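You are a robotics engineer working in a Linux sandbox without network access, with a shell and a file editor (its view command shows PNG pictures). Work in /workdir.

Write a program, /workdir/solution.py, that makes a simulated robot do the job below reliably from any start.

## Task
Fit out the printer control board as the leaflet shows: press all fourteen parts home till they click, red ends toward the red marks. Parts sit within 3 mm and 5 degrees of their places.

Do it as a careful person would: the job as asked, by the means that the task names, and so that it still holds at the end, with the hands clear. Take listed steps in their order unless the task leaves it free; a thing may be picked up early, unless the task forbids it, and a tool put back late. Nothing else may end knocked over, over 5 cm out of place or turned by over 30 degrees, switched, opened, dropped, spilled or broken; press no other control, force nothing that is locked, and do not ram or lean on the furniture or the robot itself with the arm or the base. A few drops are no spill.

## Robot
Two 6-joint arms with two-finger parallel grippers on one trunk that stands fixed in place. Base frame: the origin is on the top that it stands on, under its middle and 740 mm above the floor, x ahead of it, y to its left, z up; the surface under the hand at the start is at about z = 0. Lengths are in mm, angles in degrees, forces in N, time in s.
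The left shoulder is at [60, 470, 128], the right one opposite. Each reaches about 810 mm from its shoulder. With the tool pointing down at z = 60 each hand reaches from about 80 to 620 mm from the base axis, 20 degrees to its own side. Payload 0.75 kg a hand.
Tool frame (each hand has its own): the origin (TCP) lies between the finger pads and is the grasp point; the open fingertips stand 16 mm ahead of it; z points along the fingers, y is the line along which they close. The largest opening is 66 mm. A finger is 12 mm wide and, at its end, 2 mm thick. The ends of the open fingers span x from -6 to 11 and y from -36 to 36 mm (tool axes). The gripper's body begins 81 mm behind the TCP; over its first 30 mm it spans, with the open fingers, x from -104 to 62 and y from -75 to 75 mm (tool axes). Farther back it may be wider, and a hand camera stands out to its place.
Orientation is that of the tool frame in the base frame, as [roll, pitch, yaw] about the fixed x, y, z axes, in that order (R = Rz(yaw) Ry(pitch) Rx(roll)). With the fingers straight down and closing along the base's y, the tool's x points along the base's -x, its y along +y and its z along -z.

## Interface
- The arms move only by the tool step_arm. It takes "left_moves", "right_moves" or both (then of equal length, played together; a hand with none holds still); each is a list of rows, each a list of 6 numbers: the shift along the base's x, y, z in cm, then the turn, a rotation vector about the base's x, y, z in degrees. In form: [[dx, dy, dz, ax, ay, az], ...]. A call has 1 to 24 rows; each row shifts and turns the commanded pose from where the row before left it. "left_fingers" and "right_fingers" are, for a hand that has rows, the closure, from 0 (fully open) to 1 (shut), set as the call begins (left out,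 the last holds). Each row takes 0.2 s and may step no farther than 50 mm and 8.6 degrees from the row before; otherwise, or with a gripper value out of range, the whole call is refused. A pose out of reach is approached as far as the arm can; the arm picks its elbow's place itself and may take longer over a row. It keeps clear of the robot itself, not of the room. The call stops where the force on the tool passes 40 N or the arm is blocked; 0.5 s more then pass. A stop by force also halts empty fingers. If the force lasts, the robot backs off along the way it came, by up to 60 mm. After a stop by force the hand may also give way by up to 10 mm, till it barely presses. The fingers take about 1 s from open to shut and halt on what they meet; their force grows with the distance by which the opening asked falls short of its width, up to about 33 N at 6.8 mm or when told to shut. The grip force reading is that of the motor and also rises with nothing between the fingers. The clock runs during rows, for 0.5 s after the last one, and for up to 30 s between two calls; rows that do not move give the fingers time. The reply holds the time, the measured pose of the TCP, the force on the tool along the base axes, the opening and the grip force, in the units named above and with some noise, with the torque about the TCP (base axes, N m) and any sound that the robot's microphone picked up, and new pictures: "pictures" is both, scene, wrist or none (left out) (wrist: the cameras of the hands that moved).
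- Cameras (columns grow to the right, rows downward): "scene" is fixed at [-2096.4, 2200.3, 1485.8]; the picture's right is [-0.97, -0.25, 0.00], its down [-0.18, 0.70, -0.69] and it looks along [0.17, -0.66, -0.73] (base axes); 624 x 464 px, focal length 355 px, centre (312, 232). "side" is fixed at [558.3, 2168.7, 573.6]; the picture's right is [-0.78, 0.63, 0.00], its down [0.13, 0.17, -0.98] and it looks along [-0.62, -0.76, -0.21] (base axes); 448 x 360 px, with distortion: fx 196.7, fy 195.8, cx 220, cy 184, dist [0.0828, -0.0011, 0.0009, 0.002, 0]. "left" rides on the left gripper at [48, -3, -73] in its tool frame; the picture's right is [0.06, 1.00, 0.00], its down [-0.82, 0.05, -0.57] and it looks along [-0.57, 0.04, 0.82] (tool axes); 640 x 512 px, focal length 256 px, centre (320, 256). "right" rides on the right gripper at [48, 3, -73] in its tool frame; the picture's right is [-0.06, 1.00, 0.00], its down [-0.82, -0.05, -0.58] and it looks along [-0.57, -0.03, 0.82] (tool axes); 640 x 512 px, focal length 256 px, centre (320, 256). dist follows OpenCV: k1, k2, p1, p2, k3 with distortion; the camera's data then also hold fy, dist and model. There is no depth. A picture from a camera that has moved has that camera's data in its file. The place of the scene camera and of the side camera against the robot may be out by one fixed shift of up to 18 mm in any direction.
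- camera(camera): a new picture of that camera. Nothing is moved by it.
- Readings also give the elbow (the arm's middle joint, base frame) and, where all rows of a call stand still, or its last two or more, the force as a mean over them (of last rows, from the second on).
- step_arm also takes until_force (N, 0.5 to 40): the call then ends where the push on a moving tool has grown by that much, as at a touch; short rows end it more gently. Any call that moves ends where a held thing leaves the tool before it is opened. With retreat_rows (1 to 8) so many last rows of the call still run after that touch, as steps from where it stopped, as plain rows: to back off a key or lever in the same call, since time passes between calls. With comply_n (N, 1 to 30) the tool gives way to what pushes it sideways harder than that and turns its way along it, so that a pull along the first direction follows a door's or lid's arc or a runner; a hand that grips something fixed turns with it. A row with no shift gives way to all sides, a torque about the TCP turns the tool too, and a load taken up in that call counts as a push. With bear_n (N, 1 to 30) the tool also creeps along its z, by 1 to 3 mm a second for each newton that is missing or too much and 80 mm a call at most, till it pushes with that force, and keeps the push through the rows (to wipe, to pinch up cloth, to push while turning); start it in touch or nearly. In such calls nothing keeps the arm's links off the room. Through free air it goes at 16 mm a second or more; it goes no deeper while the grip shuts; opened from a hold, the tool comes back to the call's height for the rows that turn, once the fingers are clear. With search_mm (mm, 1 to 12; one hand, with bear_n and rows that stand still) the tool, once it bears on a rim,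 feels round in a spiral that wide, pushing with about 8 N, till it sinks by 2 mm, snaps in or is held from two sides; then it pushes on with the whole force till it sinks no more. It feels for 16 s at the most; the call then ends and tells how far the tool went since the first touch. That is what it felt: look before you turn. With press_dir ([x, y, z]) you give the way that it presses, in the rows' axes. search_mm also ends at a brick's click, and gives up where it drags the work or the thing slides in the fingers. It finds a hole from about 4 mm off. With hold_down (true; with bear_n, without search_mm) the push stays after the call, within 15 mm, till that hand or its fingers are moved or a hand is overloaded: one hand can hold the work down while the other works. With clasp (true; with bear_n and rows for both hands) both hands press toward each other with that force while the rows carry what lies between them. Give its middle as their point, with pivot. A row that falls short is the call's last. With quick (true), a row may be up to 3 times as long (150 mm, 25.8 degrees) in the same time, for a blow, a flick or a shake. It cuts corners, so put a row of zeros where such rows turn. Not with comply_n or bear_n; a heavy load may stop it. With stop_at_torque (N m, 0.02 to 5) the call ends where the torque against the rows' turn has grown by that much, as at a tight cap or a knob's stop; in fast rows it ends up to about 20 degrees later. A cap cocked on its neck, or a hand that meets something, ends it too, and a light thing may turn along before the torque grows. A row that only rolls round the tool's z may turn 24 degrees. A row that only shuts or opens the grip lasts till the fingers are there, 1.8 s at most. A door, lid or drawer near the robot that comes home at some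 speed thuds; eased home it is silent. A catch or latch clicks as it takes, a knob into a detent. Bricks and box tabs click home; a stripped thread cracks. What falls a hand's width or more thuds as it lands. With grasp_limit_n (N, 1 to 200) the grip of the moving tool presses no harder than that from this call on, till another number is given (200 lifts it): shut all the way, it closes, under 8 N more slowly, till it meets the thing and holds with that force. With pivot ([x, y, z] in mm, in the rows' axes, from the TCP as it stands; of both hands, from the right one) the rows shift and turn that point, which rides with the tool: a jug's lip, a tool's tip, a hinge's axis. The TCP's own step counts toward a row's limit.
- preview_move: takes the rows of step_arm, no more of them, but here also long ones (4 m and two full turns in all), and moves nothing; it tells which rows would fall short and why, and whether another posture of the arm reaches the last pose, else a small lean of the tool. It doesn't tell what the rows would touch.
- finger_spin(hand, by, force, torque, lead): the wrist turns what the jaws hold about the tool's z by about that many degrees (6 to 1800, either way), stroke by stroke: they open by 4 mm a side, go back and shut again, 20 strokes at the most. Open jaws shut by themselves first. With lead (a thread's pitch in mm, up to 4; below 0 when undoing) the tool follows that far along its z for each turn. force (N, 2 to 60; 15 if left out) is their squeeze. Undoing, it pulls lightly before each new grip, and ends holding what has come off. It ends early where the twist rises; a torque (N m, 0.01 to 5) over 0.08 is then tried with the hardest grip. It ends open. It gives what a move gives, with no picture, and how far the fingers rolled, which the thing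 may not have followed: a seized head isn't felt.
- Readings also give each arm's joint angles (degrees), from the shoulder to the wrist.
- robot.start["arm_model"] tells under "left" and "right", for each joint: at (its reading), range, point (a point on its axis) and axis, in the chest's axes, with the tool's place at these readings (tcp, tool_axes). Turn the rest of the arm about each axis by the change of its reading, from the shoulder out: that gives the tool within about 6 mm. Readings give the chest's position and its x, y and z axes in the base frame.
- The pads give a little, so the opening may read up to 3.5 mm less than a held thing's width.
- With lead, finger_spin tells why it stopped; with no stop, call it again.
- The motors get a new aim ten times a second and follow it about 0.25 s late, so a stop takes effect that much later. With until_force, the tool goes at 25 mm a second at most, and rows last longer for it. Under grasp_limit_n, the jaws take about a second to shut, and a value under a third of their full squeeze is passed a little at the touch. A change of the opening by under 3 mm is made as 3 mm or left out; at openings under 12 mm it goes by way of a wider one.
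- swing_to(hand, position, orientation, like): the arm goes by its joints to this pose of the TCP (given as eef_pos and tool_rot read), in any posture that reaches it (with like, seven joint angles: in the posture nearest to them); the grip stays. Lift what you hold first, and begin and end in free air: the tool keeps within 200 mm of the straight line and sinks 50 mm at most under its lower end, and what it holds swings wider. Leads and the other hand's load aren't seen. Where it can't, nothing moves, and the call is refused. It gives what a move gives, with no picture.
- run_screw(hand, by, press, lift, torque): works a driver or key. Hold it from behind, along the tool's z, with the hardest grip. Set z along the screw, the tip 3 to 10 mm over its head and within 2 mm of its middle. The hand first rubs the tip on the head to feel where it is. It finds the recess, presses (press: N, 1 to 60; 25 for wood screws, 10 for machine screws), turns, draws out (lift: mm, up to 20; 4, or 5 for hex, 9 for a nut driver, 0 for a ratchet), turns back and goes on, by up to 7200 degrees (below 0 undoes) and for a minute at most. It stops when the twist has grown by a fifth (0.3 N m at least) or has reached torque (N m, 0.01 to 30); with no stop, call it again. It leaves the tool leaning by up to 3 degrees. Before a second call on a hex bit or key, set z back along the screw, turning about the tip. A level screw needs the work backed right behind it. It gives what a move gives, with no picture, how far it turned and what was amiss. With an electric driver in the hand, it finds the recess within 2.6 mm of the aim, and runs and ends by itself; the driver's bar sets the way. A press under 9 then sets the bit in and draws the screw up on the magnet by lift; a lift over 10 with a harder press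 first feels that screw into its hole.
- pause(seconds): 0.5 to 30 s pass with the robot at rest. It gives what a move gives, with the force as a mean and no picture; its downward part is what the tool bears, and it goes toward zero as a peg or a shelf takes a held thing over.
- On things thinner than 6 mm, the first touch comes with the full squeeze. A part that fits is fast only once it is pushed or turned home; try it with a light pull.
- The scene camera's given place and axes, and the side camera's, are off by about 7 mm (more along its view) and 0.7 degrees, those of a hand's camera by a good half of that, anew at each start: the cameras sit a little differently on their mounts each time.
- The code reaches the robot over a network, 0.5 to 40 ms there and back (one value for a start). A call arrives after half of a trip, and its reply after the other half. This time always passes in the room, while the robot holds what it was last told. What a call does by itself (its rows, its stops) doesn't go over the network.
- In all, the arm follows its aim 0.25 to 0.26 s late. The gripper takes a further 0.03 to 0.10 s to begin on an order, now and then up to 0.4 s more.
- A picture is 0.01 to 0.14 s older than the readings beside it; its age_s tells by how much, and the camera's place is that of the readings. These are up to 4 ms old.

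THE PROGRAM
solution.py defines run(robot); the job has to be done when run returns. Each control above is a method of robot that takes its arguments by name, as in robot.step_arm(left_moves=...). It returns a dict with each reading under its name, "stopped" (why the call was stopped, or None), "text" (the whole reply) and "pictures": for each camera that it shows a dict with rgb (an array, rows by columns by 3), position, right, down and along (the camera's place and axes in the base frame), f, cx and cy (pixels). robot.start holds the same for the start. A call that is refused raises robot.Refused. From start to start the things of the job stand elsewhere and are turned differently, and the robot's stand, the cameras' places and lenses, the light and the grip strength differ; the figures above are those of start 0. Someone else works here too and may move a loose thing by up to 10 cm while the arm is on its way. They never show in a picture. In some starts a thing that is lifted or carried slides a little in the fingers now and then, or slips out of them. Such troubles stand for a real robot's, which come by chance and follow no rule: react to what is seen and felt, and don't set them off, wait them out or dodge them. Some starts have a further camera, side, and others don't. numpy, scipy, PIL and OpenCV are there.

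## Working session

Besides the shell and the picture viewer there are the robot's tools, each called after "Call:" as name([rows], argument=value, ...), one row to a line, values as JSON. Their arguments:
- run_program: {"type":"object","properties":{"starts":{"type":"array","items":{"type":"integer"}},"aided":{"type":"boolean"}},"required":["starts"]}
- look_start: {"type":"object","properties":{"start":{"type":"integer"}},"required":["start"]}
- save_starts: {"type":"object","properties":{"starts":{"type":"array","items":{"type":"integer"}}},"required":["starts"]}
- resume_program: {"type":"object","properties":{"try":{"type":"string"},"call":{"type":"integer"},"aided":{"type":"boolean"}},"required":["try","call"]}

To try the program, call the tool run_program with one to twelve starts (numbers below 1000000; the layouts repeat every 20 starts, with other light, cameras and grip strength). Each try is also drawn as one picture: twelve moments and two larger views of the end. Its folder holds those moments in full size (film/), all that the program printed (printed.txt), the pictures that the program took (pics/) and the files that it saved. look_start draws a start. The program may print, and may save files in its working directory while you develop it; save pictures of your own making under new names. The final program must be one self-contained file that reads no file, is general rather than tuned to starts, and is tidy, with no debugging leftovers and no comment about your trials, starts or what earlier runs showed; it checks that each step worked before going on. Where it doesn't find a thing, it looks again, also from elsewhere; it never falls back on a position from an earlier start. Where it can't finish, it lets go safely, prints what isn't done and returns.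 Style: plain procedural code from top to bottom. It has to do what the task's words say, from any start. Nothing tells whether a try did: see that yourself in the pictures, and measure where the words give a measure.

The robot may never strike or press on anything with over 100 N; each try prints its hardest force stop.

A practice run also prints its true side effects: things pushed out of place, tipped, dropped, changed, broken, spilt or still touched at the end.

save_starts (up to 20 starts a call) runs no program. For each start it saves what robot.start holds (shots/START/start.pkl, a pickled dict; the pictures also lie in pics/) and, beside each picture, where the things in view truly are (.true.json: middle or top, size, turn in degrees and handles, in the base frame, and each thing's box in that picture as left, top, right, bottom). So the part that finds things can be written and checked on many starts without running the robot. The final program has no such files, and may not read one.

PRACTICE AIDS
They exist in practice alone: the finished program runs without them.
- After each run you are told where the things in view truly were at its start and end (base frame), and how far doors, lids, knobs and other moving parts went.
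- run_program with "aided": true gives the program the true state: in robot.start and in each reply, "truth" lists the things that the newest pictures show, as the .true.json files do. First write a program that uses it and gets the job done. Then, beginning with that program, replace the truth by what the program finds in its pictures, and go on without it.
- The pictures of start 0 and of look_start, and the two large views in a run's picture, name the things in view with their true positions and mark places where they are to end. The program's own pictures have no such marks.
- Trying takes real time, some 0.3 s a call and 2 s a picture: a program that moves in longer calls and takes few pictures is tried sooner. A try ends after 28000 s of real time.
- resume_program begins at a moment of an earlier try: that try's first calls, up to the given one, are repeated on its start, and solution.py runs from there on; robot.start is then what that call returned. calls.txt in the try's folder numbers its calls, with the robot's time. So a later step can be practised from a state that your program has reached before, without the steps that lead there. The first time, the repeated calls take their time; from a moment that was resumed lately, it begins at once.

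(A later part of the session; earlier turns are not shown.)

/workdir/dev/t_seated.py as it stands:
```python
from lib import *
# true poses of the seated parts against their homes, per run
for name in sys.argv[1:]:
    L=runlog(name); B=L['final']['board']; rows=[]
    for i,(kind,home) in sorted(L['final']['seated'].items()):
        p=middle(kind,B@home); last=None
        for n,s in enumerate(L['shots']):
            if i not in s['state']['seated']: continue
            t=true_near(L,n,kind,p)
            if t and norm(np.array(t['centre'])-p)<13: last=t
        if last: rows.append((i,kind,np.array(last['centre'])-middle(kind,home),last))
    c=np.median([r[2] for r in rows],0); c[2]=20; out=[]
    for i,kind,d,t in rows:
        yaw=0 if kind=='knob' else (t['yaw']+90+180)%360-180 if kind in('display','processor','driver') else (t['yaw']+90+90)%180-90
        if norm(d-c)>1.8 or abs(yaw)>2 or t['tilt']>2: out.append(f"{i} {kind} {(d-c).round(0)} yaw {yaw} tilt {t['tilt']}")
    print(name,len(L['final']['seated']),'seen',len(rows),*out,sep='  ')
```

Call:
run_program(starts=[32,33,34,35,36,37,38,39,40,41,42,43], aided=true)

```text
start 32: the program ran to its end; ended at 1134 s after 365 calls; force stops 0; side effects: none; picture: runs/017_start32/film.png
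truly, at the start (base frame, mm): stepper driver middle [354.0, -75.0, 14.0], turned 90.0 degrees; stepper driver middle [301.0, 192.0, 14.0], turned 7.0 degrees; stepper driver middle [259.0, 297.0, 14.0], turned 61.0 degrees; stepper driver middle [461.0, 179.0, 14.0], turned 117.0 degrees; red fuse middle [306.0, -237.0, 3.0], turned 96.0 degrees; plug-in relay middle [256.0, -68.0, 17.0], turned -156.0 degrees; plug-in relay middle [378.0, 185.0, 17.0], turned -96.0 degrees; terminal block middle [213.0, -215.0, 12.0], turned 14.0 degrees; leaflet middle [605.0, 10.0, 133.0], turned -91.0 degrees; scrap tray middle [350.0, 383.0, 13.0], turned -90.0 degrees
truly, at the end (base frame, mm): stepper driver middle [379.0, 84.0, 34.0], turned -90.0 degrees; stepper driver middle [379.0, 122.0, 34.0], turned -90.0 degrees; red fuse middle [341.0, 128.0, 31.0], turned -91.0 degrees; plug-in relay middle [335.0, 89.0, 37.0], turned -89.0 degrees; yellow fuse middle [307.0, 128.0, 31.0], turned 91.0 degrees; plug-in relay middle [303.0, 90.0, 37.0], turned -90.0 degrees; terminal block middle [347.0, -36.0, 33.0], turned -90.0 degrees; terminal block middle [385.0, -37.0, 33.0], turned -90.0 degrees; terminal block middle [309.0, -36.0, 33.0], turned 90.0 degrees; processor module middle [343.0, 21.0, 29.0], turned -90.0 degrees; display module middle [303.0, 39.0, 30.0], turned -90.0 degrees; menu knob middle [303.0, -4.0, 37.0], turned -51.0 degrees; scrap tray middle [350.0, 383.0, 13.0], turned -90.0 degrees; cooling fan middle [380.0, 688.0, 7.0], turned -90.0 degrees
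All fourteen parts clicked home.
|3 gone |8 stage |9 stage
cpu 141 pics 112 seated 14

start 33: the program ran to its end; ended at 1073 s after 354 calls; force stops 1, the hardest at 40 N; side effects: none; picture: runs/017_start33/film.png
truly, at the start (base frame, mm): stepper driver middle [433.0, -87.0, 14.0], turned -128.0 degrees; plug-in relay middle [337.0, -286.0, 13.0], turned -146.0 degrees; yellow fuse middle [483.0, -135.0, 5.0], turned -152.0 degrees; plug-in relay middle [476.0, 80.0, 17.0], turned 92.0 degrees; terminal block middle [336.0, -419.0, 7.0], turned 155.0 degrees; processor module middle [449.0, -15.0, 9.0], turned 25.0 degrees; display module middle [374.0, -12.0, 10.0], turned 172.0 degrees; menu knob middle [250.0, 17.0, 10.0], turned 25.0 degrees; scrap tray middle [350.0, 183.0, 13.0], turned -90.0 degrees; leaflet middle [620.0, -155.0, 133.0], turned -91.0 degrees; worn gear middle [405.0, 338.0, 9.0], turned -90.0 degrees; leaflet middle [619.0, 368.0, 133.0], turned -90.0 degrees
truly, at the end (base frame, mm): stepper driver middle [379.0, -192.0, 34.0], turned -90.0 degrees; stepper driver middle [379.0, -116.0, 34.0], turned -90.0 degrees; stepper driver middle [379.0, -78.0, 34.0], turned -90.0 degrees; stepper driver middle [379.0, -154.0, 34.0], turned -90.0 degrees; red fuse middle [341.0, -72.0, 31.0], turned -90.0 degrees; plug-in relay middle [303.0, -111.0, 37.0], turned 91.0 degrees; yellow fuse middle [307.0, -73.0, 31.0], turned 90.0 degrees; plug-in relay middle [335.0, -111.0, 37.0], turned 90.0 degrees; terminal block middle [347.0, -237.0, 33.0], turned 90.0 degrees; terminal block middle [309.0, -237.0, 33.0], turned 90.0 degrees; processor module middle [343.0, -178.0, 28.0], turned -90.0 degrees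; display module middle [303.0, -160.0, 29.0], turned -90.0 degrees; menu knob middle [303.0, -204.0, 37.0], turned 31.0 degrees; scrap tray middle [350.0, 183.0, 13.0], turned -90.0 degrees; leaflet middle [619.0, 368.0, 133.0], turned -90.0 degrees
All fourteen parts clicked home.
|0 slid2 |4 stage |5 slid2 |6 noclick turned back turned noclick again |9 stage |10 slid2
cpu 145 pics 114 seated 14

start 34: the program ran to its end; ended at 1102 s after 358 calls; force stops 0; side effects: none; picture: runs/017_start34/film.png
truly, at the start (base frame, mm): stepper driver middle [431.0, -134.0, 14.0], turned 9.0 degrees; stepper driver middle [330.0, 130.0, 14.0], turned -68.0 degrees; stepper driver middle [381.0, -177.0, 14.0], turned 80.0 degrees; plug-in relay middle [227.0, -130.0, 17.0], turned -6.0 degrees; plug-in relay middle [405.0, 93.0, 17.0], turned 142.0 degrees; terminal block middle [413.0, -285.0, 14.0], turned -38.0 degrees; terminal block middle [210.0, -92.0, 14.0], turned -97.0 degrees; terminal block middle [258.0, -219.0, 12.0], turned 86.0 degrees; display module middle [330.0, 80.0, 10.0], turned -8.0 degrees; menu knob middle [247.0, 87.0, 10.0], turned -149.0 degrees; scrap tray middle [350.0, 283.0, 13.0], turned -90.0 degrees; leaflet middle [622.0, 27.0, 133.0], turned -90.0 degrees; new gear middle [215.0, 353.0, 9.0], turned -90.0 degrees; worn gear middle [405.0, 438.0, 9.0], turned -90.0 degrees
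truly, at the end (base frame, mm): stepper driver middle [379.0, -15.0, 34.0], turned -90.0 degrees; stepper driver middle [379.0, -91.0, 34.0], turned -90.0 degrees; stepper driver middle [379.0, 23.0, 34.0], turned -90.0 degrees; stepper driver middle [379.0, -53.0, 34.0], turned -90.0 degrees; red fuse middle [341.0, 28.0, 31.0], turned 93.0 degrees; plug-in relay middle [303.0, -11.0, 37.0], turned 89.0 degrees; yellow fuse middle [307.0, 28.0, 31.0], turned 90.0 degrees; plug-in relay middle [336.0, -11.0, 37.0], turned -91.0 degrees; terminal block middle [347.0, -136.0, 33.0], turned -90.0 degrees; terminal block middle [385.0, -136.0, 33.0], turned -90.0 degrees; terminal block middle [309.0, -136.0, 33.0], turned -90.0 degrees; processor module middle [343.0, -78.0, 29.0], turned -90.0 degrees; display module middle [303.0, -60.0, 29.0], turned -90.0 degrees; menu knob middle [303.0, -104.0, 37.0], turned -137.0 degrees; scrap tray middle [350.0, 283.0, 13.0], turned -90.0 degrees; cooling fan middle [380.0, 588.0, 7.0], turned -90.0 degrees
All fourteen parts clicked home.
|8 stage noclick turned back turned |9 stage
cpu 137 pics 113 seated 14

start 35: the program ran to its end; ended at 1010 s after 332 calls; force stops 0; side effects: none; picture: runs/017_start35/film.png
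truly, at the start (base frame, mm): stepper driver middle [378.0, 158.0, 14.0], turned -79.0 degrees; stepper driver middle [322.0, 165.0, 14.0], turned 67.0 degrees; stepper driver middle [257.0, 135.0, 14.0], turned -179.0 degrees; plug-in relay middle [442.0, 252.0, 17.0], turned -57.0 degrees; processor module middle [442.0, -60.0, 9.0], turned -173.0 degrees; worn gear middle [405.0, 438.0, 9.0], turned -90.0 degrees; scrap tray middle [350.0, 283.0, 13.0], turned -90.0 degrees; leaflet middle [619.0, -52.0, 133.0], turned -90.0 degrees; leaflet middle [619.0, 468.0, 133.0], turned -90.0 degrees; cooling fan middle [380.0, 588.0, 7.0], turned -90.0 degrees
truly, at the end (base frame, mm): stepper driver middle [379.0, -53.0, 34.0], turned -90.0 degrees; stepper driver middle [379.0, -92.0, 34.0], turned -91.0 degrees; stepper driver middle [379.0, -15.0, 34.0], turned -90.0 degrees; yellow fuse middle [307.0, 28.0, 31.0], turned 90.0 degrees; plug-in relay middle [335.0, -11.0, 37.0], turned -90.0 degrees; terminal block middle [347.0, -137.0, 33.0], turned -90.0 degrees; terminal block middle [309.0, -137.0, 33.0], turned -90.0 degrees; terminal block middle [385.0, -137.0, 33.0], turned -90.0 degrees; processor module middle [343.0, -78.0, 28.0], turned -90.0 degrees; display module middle [303.0, -61.0, 30.0], turned -90.0 degrees; menu knob middle [303.0, -104.0, 37.0], turned -87.0 degrees; scrap tray middle [350.0, 283.0, 13.0], turned -90.0 degrees; cooling fan middle [380.0, 588.0, 7.0], turned -90.0 degrees; leaflet middle [619.0, 468.0, 133.0], turned -90.0 degrees
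All fourteen parts clicked home.
|3 noclick again |8 stage
cpu 130 pics 103 seated 14

start 36: the program ran to its end; ended at 1177 s after 405 calls; force stops 1, the hardest at 48 N; side effects: none; picture: runs/017_start36/film.png
truly, at the start (base frame, mm): stepper driver middle [504.0, 180.0, 12.0], turned -40.0 degrees; stepper driver middle [319.0, 78.0, 14.0], turned -78.0 degrees; stepper driver middle [251.0, 24.0, 14.0], turned 96.0 degrees; plug-in relay middle [424.0, 181.0, 17.0], turned 159.0 degrees; yellow fuse middle [281.0, -180.0, 5.0], turned -5.0 degrees; plug-in relay middle [390.0, 94.0, 17.0], turned 156.0 degrees; terminal block middle [465.0, 45.0, 14.0], turned 169.0 degrees; display module middle [442.0, -161.0, 10.0], turned 18.0 degrees; menu knob middle [286.0, 136.0, 10.0], turned 127.0 degrees; scrap tray middle [350.0, 283.0, 13.0], turned -90.0 degrees; leaflet middle [611.0, -130.0, 133.0], turned -90.0 degrees; worn gear middle [405.0, 438.0, 9.0], turned -90.0 degrees
truly, at the end (base frame, mm): stepper driver middle [379.0, 22.0, 34.0], turned -90.0 degrees; stepper driver middle [379.0, -54.0, 34.0], turned -90.0 degrees; stepper driver middle [379.0, -92.0, 34.0], turned -90.0 degrees; stepper driver middle [379.0, -15.0, 34.0], turned -90.0 degrees; plug-in relay middle [335.0, -10.0, 37.0], turned -90.0 degrees; terminal block middle [385.0, -136.0, 33.0], turned -90.0 degrees; terminal block middle [309.0, -137.0, 33.0], turned -90.0 degrees; terminal block middle [347.0, -137.0, 33.0], turned -90.0 degrees; processor module middle [343.0, -78.0, 28.0], turned -90.0 degrees; display module middle [303.0, -60.0, 29.0], turned -90.0 degrees; menu knob middle [303.0, -105.0, 37.0], turned 134.0 degrees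; scrap tray middle [350.0, 283.0, 13.0], turned -90.0 degrees; leaflet middle [619.0, 468.0, 133.0], turned -90.0 degrees
All fourteen parts clicked home.
|0 !the force on t nopick |8 stage noclick slid2 turned back turned |9 stage stage
cpu 142 pics 122 seated 14

start 37: the program ran to its end; ended at 1199 s after 387 calls; force stops 0; side effects: none; picture: runs/017_start37/film.png
truly, at the start (base frame, mm): stepper driver middle [241.0, 70.0, 14.0], turned 120.0 degrees; stepper driver middle [312.0, 161.0, 14.0], turned -97.0 degrees; stepper driver middle [473.0, 72.0, 14.0], turned -113.0 degrees; stepper driver middle [453.0, -109.0, 14.0], turned -72.0 degrees; yellow fuse middle [449.0, -62.0, 5.0], turned -148.0 degrees; terminal block middle [389.0, -139.0, 9.0], turned 42.0 degrees; terminal block middle [230.0, -119.0, 14.0], turned -141.0 degrees; terminal block middle [322.0, -253.0, 12.0], turned -114.0 degrees; display module middle [186.0, 252.0, 10.0], turned 29.0 degrees; menu knob middle [248.0, 144.0, 10.0], turned -132.0 degrees; scrap tray middle [350.0, 333.0, 13.0], turned -90.0 degrees; leaflet middle [608.0, -3.0, 133.0], turned -91.0 degrees; new gear middle [215.0, 402.0, 9.0], turned -90.0 degrees; worn gear middle [405.0, 487.0, 9.0], turned -90.0 degrees
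truly, at the end (base frame, mm): stepper driver middle [379.0, -41.0, 34.0], turned -89.0 degrees; stepper driver middle [379.0, 35.0, 34.0], turned -90.0 degrees; stepper driver middle [379.0, -4.0, 34.0], turned -90.0 degrees; plug-in relay middle [335.0, 40.0, 37.0], turned 89.0 degrees; terminal block middle [385.0, -87.0, 33.0], turned 90.0 degrees; terminal block middle [309.0, -86.0, 33.0], turned 89.0 degrees; terminal block middle [347.0, -86.0, 33.0], turned -90.0 degrees; processor module middle [343.0, -29.0, 28.0], turned -90.0 degrees; display module middle [303.0, -11.0, 29.0], turned -90.0 degrees; menu knob middle [303.0, -55.0, 37.0], turned -124.0 degrees; scrap tray middle [350.0, 333.0, 13.0], turned -90.0 degrees; leaflet middle [619.0, 518.0, 133.0], turned -90.0 degrees
All fourteen parts clicked home.
|6 stage |8 stage |9 back stage |11 stage
cpu 147 pics 123 seated 14

start 38: the program ran to its end; ended at 1001 s after 315 calls; force stops 0; side effects: none; picture: runs/017_start38/film.png
truly, at the start (base frame, mm): stepper driver middle [298.0, 220.0, 14.0], turned 107.0 degrees; stepper driver middle [381.0, 201.0, 14.0], turned 66.0 degrees; stepper driver middle [189.0, -119.0, 14.0], turned 103.0 degrees; stepper driver middle [383.0, 35.0, 14.0], turned -6.0 degrees; plug-in relay middle [185.0, -47.0, 17.0], turned 26.0 degrees; yellow fuse middle [422.0, -51.0, 5.0], turned -159.0 degrees; plug-in relay middle [403.0, 108.0, 17.0], turned -32.0 degrees; terminal block middle [162.0, 42.0, 14.0], turned 8.0 degrees; leaflet middle [569.0, -2.0, 133.0], turned -90.0 degrees; scrap tray middle [300.0, 333.0, 13.0], turned -90.0 degrees; new gear middle [165.0, 402.0, 9.0], turned -90.0 degrees
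truly, at the end (base frame, mm): stepper driver middle [329.0, -41.0, 34.0], turned -90.0 degrees; stepper driver middle [329.0, -4.0, 34.0], turned -90.0 degrees; stepper driver middle [329.0, 35.0, 34.0], turned -90.0 degrees; terminal block middle [335.0, -87.0, 33.0], turned -90.0 degrees; terminal block middle [259.0, -87.0, 33.0], turned -90.0 degrees; terminal block middle [297.0, -87.0, 33.0], turned -89.0 degrees; processor module middle [293.0, -28.0, 28.0], turned -90.0 degrees; display module middle [253.0, -10.0, 30.0], turned -90.0 degrees; menu knob middle [253.0, -55.0, 37.0], turned 94.0 degrees; scrap tray middle [300.0, 333.0, 13.0], turned -90.0 degrees; cooling fan middle [330.0, 638.0, 7.0], turned -90.0 degrees; leaflet middle [569.0, 518.0, 133.0], turned -90.0 degrees
All fourteen parts clicked home.
|9 stage
cpu 123 pics 100 seated 14

start 39: the program ran to its end; ended at 1135 s after 373 calls; force stops 1, the hardest at 44 N; side effects: none; picture: runs/017_start39/film.png
truly, at the start (base frame, mm): stepper driver middle [269.0, -2.0, 14.0], turned 61.0 degrees; stepper driver middle [428.0, -25.0, 14.0], turned -89.0 degrees; stepper driver middle [370.0, 76.0, 14.0], turned -66.0 degrees; red fuse middle [480.0, -232.0, 5.0], turned 120.0 degrees; plug-in relay middle [446.0, -188.0, 17.0], turned 124.0 degrees; plug-in relay middle [363.0, -11.0, 10.0], turned 20.0 degrees; terminal block middle [455.0, -278.0, 14.0], turned 124.0 degrees; terminal block middle [202.0, -92.0, 14.0], turned 64.0 degrees; terminal block middle [378.0, 13.0, 14.0], turned 95.0 degrees; processor module middle [541.0, 103.0, 7.0], turned 112.0 degrees; display module middle [318.0, 67.0, 10.0], turned -96.0 degrees; scrap tray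 middle [350.0, 183.0, 13.0], turned -90.0 degrees; new gear middle [215.0, 252.0, 9.0], turned -90.0 degrees; leaflet middle [615.0, -182.0, 133.0], turned -88.0 degrees; worn gear middle [405.0, 338.0, 9.0], turned -90.0 degrees
truly, at the end (base frame, mm): stepper driver middle [379.0, -116.0, 34.0], turned -90.0 degrees; stepper driver middle [379.0, -191.0, 34.0], turned -90.0 degrees; stepper driver middle [379.0, -154.0, 34.0], turned -90.0 degrees; stepper driver middle [379.0, -78.0, 34.0], turned -90.0 degrees; red fuse middle [341.0, -72.0, 31.0], turned -89.0 degrees; plug-in relay middle [335.0, -111.0, 37.0], turned 90.0 degrees; yellow fuse middle [307.0, -72.0, 31.0], turned 91.0 degrees; plug-in relay middle [303.0, -111.0, 37.0], turned 92.0 degrees; terminal block middle [385.0, -237.0, 33.0], turned 90.0 degrees; terminal block middle [347.0, -236.0, 33.0], turned -90.0 degrees; terminal block middle [309.0, -237.0, 33.0], turned 90.0 degrees; processor module middle [343.0, -178.0, 28.0], turned -90.0 degrees; display module middle [303.0, -160.0, 29.0], turned -90.0 degrees; menu knob middle [303.0, -204.0, 37.0], turned -6.0 degrees; scrap tray middle [350.0, 183.0, 13.0], turned -90.0 degrees; leaflet middle [619.0, 368.0, 133.0], turned -90.0 degrees
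All fourteen parts clicked home.
|0 slid3 noclick again |1 stage |4 slid3 |7 stage slid2 |8 stage |9 stage
cpu 153 pics 121 seated 14

start 40: the program ran to its end; ended at 1134 s after 363 calls; force stops 0; side effects: none; picture: runs/017_start40/film.png
truly, at the start (base frame, mm): stepper driver middle [238.0, 130.0, 14.0], turned -127.0 degrees; stepper driver middle [431.0, 158.0, 14.0], turned -162.0 degrees; stepper driver middle [467.0, -51.0, 14.0], turned -103.0 degrees; stepper driver middle [242.0, 255.0, 14.0], turned 36.0 degrees; red fuse middle [323.0, -194.0, 4.0], turned -13.0 degrees; plug-in relay middle [410.0, 279.0, 17.0], turned -4.0 degrees; plug-in relay middle [443.0, 115.0, 10.0], turned -60.0 degrees; terminal block middle [428.0, -181.0, 14.0], turned -18.0 degrees; processor module middle [260.0, -212.0, 8.0], turned -70.0 degrees; scrap tray middle [350.0, 383.0, 13.0], turned -90.0 degrees; leaflet middle [602.0, 40.0, 133.0], turned -90.0 degrees; worn gear middle [405.0, 538.0, 9.0], turned -90.0 degrees
truly, at the end (base frame, mm): stepper driver middle [379.0, 9.0, 34.0], turned -90.0 degrees; stepper driver middle [379.0, 123.0, 34.0], turned -90.0 degrees; red fuse middle [341.0, 127.0, 31.0], turned -91.0 degrees; plug-in relay middle [303.0, 90.0, 37.0], turned 90.0 degrees; yellow fuse middle [307.0, 128.0, 31.0], turned 91.0 degrees; plug-in relay middle [335.0, 90.0, 37.0], turned -91.0 degrees; terminal block middle [385.0, -36.0, 33.0], turned 90.0 degrees; terminal block middle [347.0, -36.0, 33.0], turned -90.0 degrees; terminal block middle [309.0, -36.0, 33.0], turned -90.0 degrees; processor module middle [343.0, 22.0, 29.0], turned -90.0 degrees; display module middle [303.0, 39.0, 29.0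], turned -90.0 degrees; menu knob middle [303.0, -4.0, 37.0], turned 41.0 degrees; scrap tray middle [350.0, 383.0, 13.0], turned -90.0 degrees; cooling fan middle [380.0, 688.0, 7.0], turned -90.0 degrees
All fourteen parts clicked home.
|6 stage |8 stage |9 stage
cpu 145 pics 112 seated 14

start 41: the program ran to its end; ended at 1069 s after 328 calls; force stops 0; side effects: none; picture: runs/017_start41/film.png
truly, at the start (base frame, mm): stepper driver middle [451.0, -3.0, 14.0], turned -177.0 degrees; plug-in relay middle [383.0, 254.0, 17.0], turned 38.0 degrees; yellow fuse middle [483.0, -96.0, 5.0], turned 157.0 degrees; plug-in relay middle [294.0, 221.0, 17.0], turned -44.0 degrees; terminal block middle [505.0, 46.0, 9.0], turned -163.0 degrees; terminal block middle [472.0, -55.0, 14.0], turned 60.0 degrees; terminal block middle [282.0, -204.0, 12.0], turned 80.0 degrees; display module middle [243.0, 58.0, 10.0], turned 13.0 degrees; scrap tray middle [350.0, 383.0, 13.0], turned -90.0 degrees; leaflet middle [617.0, 66.0, 133.0], turned -89.0 degrees; worn gear middle [405.0, 538.0, 9.0], turned -90.0 degrees
truly, at the end (base frame, mm): stepper driver middle [379.0, 9.0, 34.0], turned -90.0 degrees; yellow fuse middle [307.0, 127.0, 31.0], turned 90.0 degrees; terminal block middle [385.0, -37.0, 33.0], turned -92.0 degrees; terminal block middle [309.0, -37.0, 33.0], turned 90.0 degrees; terminal block middle [347.0, -37.0, 33.0], turned 90.0 degrees; display module middle [303.0, 39.0, 29.0], turned -90.0 degrees; menu knob middle [303.0, -5.0, 37.0], turned -51.0 degrees; scrap tray middle [350.0, 383.0, 13.0], turned -90.0 degrees; cooling fan middle [380.0, 688.0, 7.0], turned -90.0 degrees
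All fourteen parts clicked home.
|8 stage |9 stage |11 stage
cpu 138 pics 113 seated 14

start 42: the program ran to its end; ended at 1074 s after 350 calls; force stops 0; side effects: none; picture: runs/017_start42/film.png
truly, at the start (base frame, mm): stepper driver middle [406.0, 214.0, 14.0], turned 176.0 degrees; stepper driver middle [448.0, 201.0, 14.0], turned 53.0 degrees; stepper driver middle [360.0, 195.0, 14.0], turned 15.0 degrees; stepper driver middle [247.0, 192.0, 14.0], turned -36.0 degrees; plug-in relay middle [313.0, 212.0, 17.0], turned 33.0 degrees; yellow fuse middle [398.0, -236.0, 3.0], turned -3.0 degrees; plug-in relay middle [237.0, 119.0, 17.0], turned 5.0 degrees; terminal block middle [442.0, 162.0, 14.0], turned -125.0 degrees; display module middle [250.0, -231.0, 8.0], turned -96.0 degrees; leaflet middle [620.0, 73.0, 133.0], turned -89.0 degrees; scrap tray middle [350.0, 383.0, 13.0], turned -90.0 degrees
truly, at the end (base frame, mm): stepper driver middle [379.0, 85.0, 34.0], turned -90.0 degrees; stepper driver middle [379.0, 9.0, 34.0], turned -90.0 degrees; stepper driver middle [379.0, 47.0, 34.0], turned -90.0 degrees; terminal block middle [347.0, -36.0, 33.0], turned -90.0 degrees; terminal block middle [309.0, -36.0, 33.0], turned 91.0 degrees; terminal block middle [385.0, -36.0, 33.0], turned -90.0 degrees; processor module middle [343.0, 22.0, 29.0], turned -90.0 degrees; scrap tray middle [350.0, 383.0, 13.0], turned -90.0 degrees; cooling fan middle [380.0, 688.0, 7.0], turned -90.0 degrees; leaflet middle [618.0, 568.0, 133.0], turned -90.0 degrees
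All fourteen parts clicked home.
|1 gone |2 noclick again |8 stage |9 stage
cpu 136 pics 111 seated 14

start 43: the program ran to its end; ended at 1360 s after 413 calls; force stops 0; side effects: none; picture: runs/017_start43/film.png
truly, at the start (base frame, mm): stepper driver middle [254.0, 295.0, 14.0], turned -138.0 degrees; stepper driver middle [243.0, 187.0, 14.0], turned -61.0 degrees; stepper driver middle [292.0, 237.0, 14.0], turned -138.0 degrees; red fuse middle [477.0, 59.0, 5.0], turned 131.0 degrees; yellow fuse middle [350.0, -258.0, 3.0], turned 116.0 degrees; terminal block middle [452.0, -32.0, 14.0], turned 103.0 degrees; terminal block middle [492.0, -194.0, 12.0], turned -155.0 degrees; processor module middle [473.0, 231.0, 9.0], turned -70.0 degrees; display module middle [232.0, 43.0, 10.0], turned -148.0 degrees; menu knob middle [481.0, 136.0, 10.0], turned 130.0 degrees; leaflet middle [619.0, 48.0, 133.0], turned -90.0 degrees; scrap tray middle [350.0, 383.0, 13.0], turned -90.0 degrees
truly, at the end (base frame, mm): stepper driver middle [379.0, 123.0, 34.0], turned -90.0 degrees; stepper driver middle [379.0, 85.0, 34.0], turned -90.0 degrees; red fuse middle [341.0, 127.0, 31.0], turned -91.0 degrees; plug-in relay middle [303.0, 90.0, 37.0], turned 90.0 degrees; yellow fuse middle [291.0, 124.0, 22.0], turned 94.0 degrees; plug-in relay middle [335.0, 90.0, 37.0], turned 90.0 degrees; terminal block middle [385.0, -36.0, 33.0], turned 90.0 degrees; terminal block middle [309.0, -36.0, 33.0], turned 90.0 degrees; terminal block middle [347.0, -36.0, 33.0], turned 90.0 degrees; display module middle [303.0, 39.0, 29.0], turned -90.0 degrees; new gear middle [215.0, 453.0, 9.0], turned -90.0 degrees; scrap tray middle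 [350.0, 383.0, 13.0], turned -90.0 degrees; cooling fan middle [380.0, 688.0, 7.0], turned -90.0 degrees
Not fitted: yellow fuse
|8 stage noclick noclick again back LOSS gone FAIL |9 stage |8 FAIL
cpu 151 pics 145 seated 13
```

```bash
cd /workdir; ./py dev/t_seated.py $(cd runs; ls -d 017*) | sed -E 's/  [01] (display|processor) \[[^]]*\] yaw -?0.0 tilt [01]//g'; dev/inc 017_start43 8 | head -24 | tail -17; dev/inc 017_start36 0 | head -6; for a in "017_start33 6" "017_start34 8" "017_start36 8" "017_start39 0" "017_start35 3" "017_start42 2"; do dev/inc $a | grep -E "====|press|pick|stopped"; done
```

```text
017_start32  14  seen  13
017_start33  14  seen  13  6 relay [0. 0. 0.] yaw 0.0 tilt 3
017_start34  14  seen  13  9 red fuse [ 0.  0. -0.] yaw 3.0 tilt 2
017_start35  14  seen  13
017_start36  14  seen  13  7 relay [ 0. -1.  0.] yaw 1.0 tilt 3
017_start37  14  seen  13
017_start38  14  seen  13
017_start39  14  seen  13
017_start40  14  seen  13
017_start41  14  seen  13
017_start42  14  seen  13
017_start43  13  seen  13
[179/69] examine right yellow fuse L [ 345. -257.8 3.2] t12.0 -> yellow fuse L [ 346.4 -259.1 1. ] t12.0
[179/69] pick right w 19 gap 34 tilt 0 cost 6.2 [225. -30. 3.8] tip [-0. -2.7 13.5]
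[184/71] held fit 0.70 [] [ 0. -0.6 -0. ] tip [-0.1 -2.5 14.2] gap 17.8
[186/72] held fit 0.70 match 0.74 [0.3 0.1 0. ] tip [-0.1 -2.4 14.5] gap 17.8
[195/74] examine left yellow fuse L [225. -30. 3.8] t20.0 -> yellow fuse L [226.9 -31. 3.1] t13.7
[195/74] pick left w 19 gap 34 tilt 50 cost 3.3 home tip [-0. 1.1 13.5]
[203/76] held fit 0.64 [] [-0.3 -0.1 0. ] tip [-0.1 1.4 13.8] gap 17.8
[205/77] held fit 0.64 match 0.80 [ 0. 0. -0.] tip [-0.1 1.4 13.8] gap 17.8
[215/77] press False [-0. -1.5 6.3 -0.4 -0.2 -0.7] [-0.5 -4.3 1.4 -1.1 0.1 -1.3] 17.8
[216/77] [] stopped in row 2 (left hand): the force on the tool changed by as much as was asked; the commanded pose now lies on the row's line, as far along as the tool g
[217/78] held fit 0.64 match 0.74 turn -2 0.76 [ 1. -0.6 -2. ] tip [-0.1 1.7 12.6] gap 17.8
[225/78] press False [-0.5 0.1 5.3 -0. 0.3 0.1] [-1.6 1.1 -0. -1. 0. -0.2] 17.8
[226/78] [] stopped in row 2 (left hand): the force on the tool changed by as much as was asked; the commanded pose now lies on the row's line, as far along as the tool g
[232/78] BACK
[234/78] LOSS yellow fuse [228.2 -31.2 10.5] t20.0
[236/80] examine left yellow fuse [228.2 -31.2 10.5] t20.0 -> None
[368/123] ==== 8 yellow fuse
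[40/25] ==== 0 display
[44/28] examine right display [ 436.1 -157.4 6.6] t8.2 -> display [ 435.8 -157.9 7.9] t10.4
[44/28] pick right w 46 gap 56 tilt 1 cost 0.7 home tip [-0. -0. 3.5]
[50/29] [] stopped in row 1 (right hand): the force on the tool passed its limit at 48 N 
[52/29] NOPICK [58.9, 53.6, 54.3, 54.3]
[54/31] examine right display [ 435.8 -157.9 7.9] t10.4 -> display [ 434.4 -156.7 7.2] t9.9
[160/61] ==== 6 relay
[164/63] pick left w 16 gap 31 tilt 24 cost 1.7 home tip [ 0. 0. 16.]
[183/66] press False [ 0.1 1.4 8. 0.1 -0.1 -0.2] [-8.3 1.2 -0.6 -1.5 3. 0.5] 14.9
[193/70] pick left w 16 gap 31 tilt 24 cost 1.7 home tip [-0. 0. 16.]
[206/73] [] stopped in row 6 (left hand): the force on the tool passed its limit at 40 N 
[206/73] press False [ 0.3 -0.7 7.4 -0.1 0.2 -0.1] [-1.7 -0.5 3.2 0.8 0.7 -0.5] 14.9
[210/73] press True [ 1. -0. 0.9 0.1 -0.5 0.1] [ 0.9 -0.8 -2.2 -0.1 0.4 0.2] 14.9
[211/73] [] stopped in row 2 (left hand): the force on the tool changed by as much as was asked; the commanded pose now lies on the row's line, as far along as the tool g
[184/65] ==== 8 yellow fuse
[190/67] pick left w 19 gap 34 tilt 16 cost 6.5 [225. 30. 3.9] tip [ 0. -1.4 13.5]
[205/72] pick left w 19 gap 34 tilt 47 cost 2.6 home tip [-0. 0.9 13.5]
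[224/75] press False [-0.3 -0.5 7.2 -0.2 0.3 -0.2] [-0.4 -4.9 2.4 -1.4 0.2 -0.1] 17.8
[225/75] [] stopped in row 2 (left hand): the force on the tool changed by as much as was asked; the commanded pose now lies on the row's line, as far along as the tool g
[235/79] pick left w 19 gap 34 tilt 47 cost 3.1 home tip [-0. 0.9 13.5]
[251/82] press True [ 0.4 -0.2 7.5 -0.5 -0.2 0. ] [-0.2 -1.5 1.2 -1.8 0.1 1.2] 17.8
[207/69] ==== 8 yellow fuse
[211/71] pick right w 19 gap 34 tilt 1 cost 6.6 [210. 45. 1.8] tip [-0. -2.8 13.5]
[226/76] pick left w 19 gap 34 tilt 50 cost 3.1 home tip [-0. 1.1 13.5]
[245/79] press False [-0.6 0.9 6.9 -0.1 0. -0.1] [-0.3 -7.2 2.1 -4.5 0.5 2.2] 17.9
[255/83] pick left w 19 gap 34 tilt 50 cost 3.8 home tip [ 0. 1.1 13.5]
[269/86] press True [-0.3 0.2 6.5 -0.4 0.1 -0.1] [-0.1 -2.5 -0.4 -4.3 0.2 1. ] 17.9
[44/26] ==== 0 display
[46/28] pick right w 46 gap 61 tilt 24 cost 1.5 home tip [-0. 0. 3.9]
[61/31] press False [ 0.3 0.7 3.9 0.2 -0.3 0.4] [ 0. 0.7 -0.1 0.1 -0.7 -2.2] 44.8
[62/31] [] stopped in row 2 (right hand): the force on the tool changed by as much as was asked; the commanded pose now lies on the row's line, as far along as the tool g
[68/31] ['heard: snap'] stopped in row 6 (right hand): the force on the tool passed its limit at 44 N 
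[68/31] press True [-0.1 -0.4 0.8 0.2 -0.1 0. ] [-0.6 -0. -2.3 1.4 1.3 -0.3] 44.8
[110/40] ==== 3 driver
[112/42] pick left w 10.1 gap 25.1 tilt 16 cost 0.7 home tip [-1. -0. 15.3]
[127/45] press False [-0.1 -1. 3.9 -0.6 0.1 0.1] [-0.7 0.4 -0.3 0.4 1.1 0.1] 8.7
[131/45] press True [-0.3 0.1 1. -0.1 -0.3 -0. ] [-0.2 0.1 -0.4 0.6 0.5 0.4] 8.7
[132/45] [] stopped in row 1 (left hand): the force on the tool changed by as much as was asked; the commanded pose now lies on the row's line, as far along as the tool g
[84/40] ==== 2 driver
[88/42] pick left w 10.1 gap 25.1 tilt 0 cost 0.5 home tip [-1. 0. 14.]
[107/45] press False [-0.9 -0.1 5.2 0.2 0.4 0. ] [-0.9 -0.2 1.2 0.7 0.8 0.5] 8.9
[108/45] [] stopped in row 2 (left hand): the force on the tool changed by as much as was asked; the commanded pose now lies on the row's line, as far along as the tool g
[112/45] press True [-0.4 0.3 1.5 0.7 0.7 0.1] [-0.6 0.5 -0.6 1.8 1.5 -0.1] 8.9
[113/45] [] stopped in row 1 (left hand): the force on the tool changed by as much as was asked; the commanded pose now lies on the row's line, as far along as the tool g
```

```bash
cd /workdir; ls; wc -l src/*.py; cat src/j_hand.py
```

```text
__pycache__
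dev
mk
pics
py
runs
shots
solution.py
src
start0
   69 src/a_geo.py
   87 src/b_models.py
  192 src/c_vis.py
  179 src/d_find.py
  211 src/e_arm.py
  154 src/f_space.py
  168 src/g_calib.py
  147 src/h_survey.py
  123 src/i_plan.py
  204 src/j_hand.py
   91 src/y_run.py
 1625 total


# Watching a held part.

TURNS = np.r_[-40:-10:5, -10:11:2, 15:41:5]
SLIDES = np.array([(0.27 * a - 0.45 * b, 0, 0.135 * a + 0.89 * b) for a in range(-30, 31) for b in range(-8, 9)])


def edge_field(shot):
    """The picture's edges as vectors at twice their angle, each scaled by the strongest edge close to it."""
    tone = cv2.GaussianBlur(np.log(shot['rgb'] + 20), (0, 0), 0.9)
    gx, gy = cv2.Sobel(tone, -1, 1, 0) / 8, cv2.Sobel(tone, -1, 0, 1) / 8
    strength = np.sqrt((gx * gx + gy * gy).sum(2)) + 1e-6
    field = np.dstack([(gx * gx - gy * gy).sum(2), 2 * (gx * gy).sum(2)])
    return field / (strength * (cv2.dilate(strength, np.ones((5, 5))) + 0.06))[..., None]


def marks_on(shot, solids, T, scenery):
    """Points on a body that the picture shows, in the body's frame, and the edge field there."""
    own, front = (render(bodies, shot['lens'], (0, 0, *shot['hidden'].shape[::-1]), 1, shot['up'])[0] for bodies in ([(solids, T)], scenery))
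    own = np.where(own > 0, own, cv2.dilate(own, np.ones((5, 5))))
    v, u = np.random.default_rng(0).permutation(np.argwhere(own > cv2.dilate(front, np.ones((5, 5)))))[:1200].T
    rays = np.c_[(np.c_[u, v] + 0.5 - shot['lens'][1:]) / shot['lens'][0], np.ones(len(u))]
    return apply(inv(T), rays / own[v, u][:, None]), edge_field(shot)[v, u]


def slides_since(arm, held, shot):
    """The likeliest plain slide of the part since its marks were taken, and the likeliest with any turn: its new pose, the turn and the match."""
    (points, vectors), field, C = held['marks'], edge_field(shot), inv(arm['mount'])
    found = []
    for turn in TURNS:
        T = frame(TIP, (0, turn, 0)) @ frame(-TIP) @ held['pose']
        places = (apply(C @ T, points) + (SLIDES @ C[:3, :3].T)[:, None]).astype('f')
        seen = sample(field, project(shot['lens'], places) - 0.5).reshape(len(SLIDES), -1)
        lengths = norm(SLIDES, axis=1)
        matches = seen @ vectors.ravel() / (norm(seen, axis=1) * norm(vectors) + 1) - 0.008 * lengths - 0.025 * (lengths > 0.4)
        found.append(dict(pose=frame(SLIDES[matches.argmax()]) @ T, turn=turn, match=matches.max() - 0.004 * abs(turn)))
    return found[TURNS.tolist().index(0)], max(found, key=lambda slide: slide['match'])


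def watch_held(job, arm, held, shot):
    """Follows the held part's pose in the hand, and notes how well it fits and whether it has turned there."""
    kind, tool, C = held['kind'], true_pose(arm, shot['q']), inv(arm['mount'])
    scenery = [(fingers(shot['gap'] + 0.8), C)] + [(KINDS[part['kind']]['solids'], inv(shot['pose']) @ part['pose']) for part in job['loose']]
    bare = dict(shot, hidden=grow(cover_of(shot, [(knuckles(shot['gap']), C)]), 3))
    if kind == 'relay':
        bare['rgb'] = cv2.morphologyEx(shot['rgb'], cv2.MORPH_OPEN, np.ones((5, 5)))

    def fitted(pose):
        return fit_part(bare, kind, tool @ pose, scenery, loosely(pose, apply(inv(pose), TIP), (0.8, 0.4, 0.6), (0.6, 0.3, 0.6)), (4, 3, 2))

    if len(held['marks'][0]) > 600:
        slide, turning = slides_since(arm, held, shot)
        if turning['match'] - slide['match'] + 0.3 * (fitted(turning['pose'])[1] - fitted(slide['pose'])[1]) > (0.015 if held['pressed'] else 0.06):
            slide = turning
        if slide['match'] > 0.36:
            held.update(pose=slide['pose'], turned=held['turned'] or abs(slide['turn']) > 3)
        else:
            held['fit'] = 0
    T, edges, _ = fitted(held['pose'])
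    if edges > max(held['fit'], 0.44):
        held.update(pose=inv(tool) @ T, fit=edges)
    held['marks'] = marks_on(shot, KINDS[kind]['solids'], C @ held['pose'], scenery)


# Taking, carrying and setting down.

def opening(arm, gap):
    return {arm['hand'] + '_fingers': float(np.clip(1 - gap / 66, 0, 1))}


def shift_by(arm, T, step=4, **options):
    return drive(arm, line(arm, true_pose(arm), T, step), **options)


def let_go(arm, gap):
    play(arm, REST * 2, **opening(arm, gap))
    shift_by(arm, raised(true_pose(arm), 28), 6, picture=True, rest=3)


def holding(arm, held):
    return abs(arm['gap'] - held['width'] + 1.5) < 2.3


def pick(job, part, option, trusting):
    """Takes hold of a part. Gives what is held, or None."""
    arm, kind, T = option['arm'], part['kind'], part['pose']
    take_turn(job, arm)
    above = outline_of(kind, T)[:, 2].max() + 9 - apply(T @ option['grip'], finger_points(option['gap']))[:, 2].min()
    if not travel(job, arm, raised(T @ option['grip'], above), picture=True, **opening(arm, option['gap'])):
        return None
    shot, lean = take_shot(arm), grounded(job, kind, T)[1]
    view = judge(weigh_colours(shot, floor_of(job), [(board_solids(job), inv(shot['pose']) @ job['board'])]), kind, T, lean)
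    if view and view['rating'] > 4.5:
        T = blend([(T, on_table(kind, T, (1, 1, 0.6), (1, 1, 2))), (view['pose'], view['doubt'])])
    elif not trusting and fit_part(shot, kind, T, [], on_table(kind, T, (1, 1, 0.6), (1, 1, 2)), (4, 3, 2))[1] < 0.3:
        return None
    goal = T @ option['grip']
    hover = raised(goal, 2.5 * option['thin'])
    if (settle(arm, raised(goal, above), (1.5, 4), 3) and shift_by(arm, hover) and settle(arm, hover, (1.1, 1.2), 3, TIP)
            and (not option['thin'] or shift_by(arm, raised(goal, -2), 1.5, free=False))):
        play(arm, REST * 2, picture=True, **opening(arm, 0))
        pose, G = inv(true_pose(arm)) @ T, option['square']
        at = apply(pose @ G, TIP)
        square = Rotation.align_vectors([(0, 1, 0)], [(pose @ G)[:3, 1]])[0].as_rotvec(degrees=True)
        held = dict(kind=kind, width=option['width'], pose=frame(at * (1, 0, 1), square) @ frame(-at) @ pose,
                    marks=[[]], fit=0, turned=False, pressed=False)
        if holding(arm, held):
            forget(job, part)
            watch_held(job, arm, held, take_shot(arm))
            return held
    let_go(arm, option['gap'])
    return None


def carry(job, arm, held, place):
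    """Takes the held part to a pose and looks at it there. Gives the picture, or None where it did not get there in the grip."""
    for _ in range(3):
        arrived = travel(job, arm, place @ inv(held['pose']), picture=True)
        if not holding(arm, held):
            return None
        if arrived:
            shot = take_shot(arm)
            watch_held(job, arm, held, shot)
            return shot
    return None


def note_loss(job, arm, held):
    """Lists a part that has left the hand at the place under the hand."""
    T = grounded(job, held['kind'], set_down_at(job, held['kind'], np.eye(4), middle(held['kind'], true_pose(arm) @ held['pose']), 0))[0]
    job['loose'].append(dict(kind=held['kind'], pose=T, trust=20))
    job['dropped'].add(held['kind'])


def set_down(job, arm, held, place):
    """Sets the held part down on the table in this pose and lists it there."""
    carry(job, arm, held, raised(place, 20))
    if arm['gap'] > 2.5:
        goal = place @ inv(held['pose'])
        if shift_by(arm, raised(goal, 3)) and settle(arm, raised(goal, 3), (2, 1.5), 2):
            shift_by(arm, raised(goal, -2), 1.5, free=False)
    if arm['gap'] <= 2.5:
        return note_loss(job, arm, held)
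    let_go(arm, arm['gap'] + 10)
    job['loose'].append(dict(kind=held['kind'], pose=place, trust=20))


# Pressing parts home.

def board_from_here(job, shot, others):
    """The board's pose as this picture shows it."""
    seen, edges, _ = fit_pose(shot, board_solids(job), inv(shot['pose']) @ job['board'], [1.5, 1.5, 1.5, 0.4, 0.4, 0.4], (6, 4, 3, 2), others)
    return shot['pose'] @ seen if edges > 0.25 else job['board']


def bear_down(arm, **options):
    """Pushes straight down. Where the push is still on after that, a stop at the lightest touch takes it off."""
    stopped = play(arm, REST * 6, press_dir=[0, 0, -1], **options)['stopped']
    for _ in range(3):
        stopped = stopped or play(arm, [[0, 0, -0.15, 0, 0, 0]] * 10, until_force=0.5)['stopped']


def lower_into(arm, held, place):
    """Brings the pins down on the mouth of the socket, keeping them over it. Tells whether it moved without a stop."""
    goal, depth, pins = place @ inv(held['pose']), KINDS[held['kind']]['depth'], held['pose'][:3, 3]
    return (shift_by(arm, raised(goal, depth + 3), 2) and settle(arm, raised(goal, depth + 3), (0.5, 1.5), 5, pins)
            and shift_by(arm, raised(goal, depth - 2.5), 1.5, free=False) and settle(arm, raised(goal, depth - 2.5), (0.6, 30), 2, pins, False))


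def in_socket(arm, held, place):
    off = twist(inv(place) @ true_pose(arm) @ held['pose'])
    return off[2] < KINDS[held['kind']]['depth'] - 2.5 and norm(off[:2]) < 3 and norm(off[3:]) < 9


def press_again(arm, held, place):
    """Lets a part straighten in its socket, takes a new grip on it there and pushes harder."""
    play(arm, REST * 2, **opening(arm, held['width'] + 5))
    settle(arm, raised(place, 1) @ inv(held['pose']), (0.7, 1), 3, TIP)
    play(arm, REST * 2, **opening(arm, 0))
    if holding(arm, held):
        bear_down(arm, bear_n=28)


def press_home(job, arm, held, home, trusting):
    """Brings the held part over its socket and presses it in. Tells whether it clicked."""
    kind, clicks = held['kind'], arm['clicks']
    for attempt in range(4):
        shot = carry(job, arm, held, raised(job['board'] @ home, KINDS[kind]['depth'] + 9))
        if not shot or ((held['turned'] or not held['fit']) and not trusting):
            return False
        place = board_from_here(job, shot, [(KINDS[kind]['solids'], inv(arm['mount']) @ held['pose'])]) @ home
        if not effort(job, arm, obstacles(job), place @ inv(held['pose']), [held['width'] + 2]):
            return False
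        if lower_into(arm, held, place):
            bear_down(arm, bear_n=24, search_mm=(3, 2, 3, 4)[attempt])
        for _ in range(2):
            if arm['clicks'] == clicks and holding(arm, held) and in_socket(arm, held, place):
                press_again(arm, held, place)
        if arm['clicks'] > clicks:
            let_go(arm, held['width'] + 6)
            return True
        held['pressed'] = True
    return False
```

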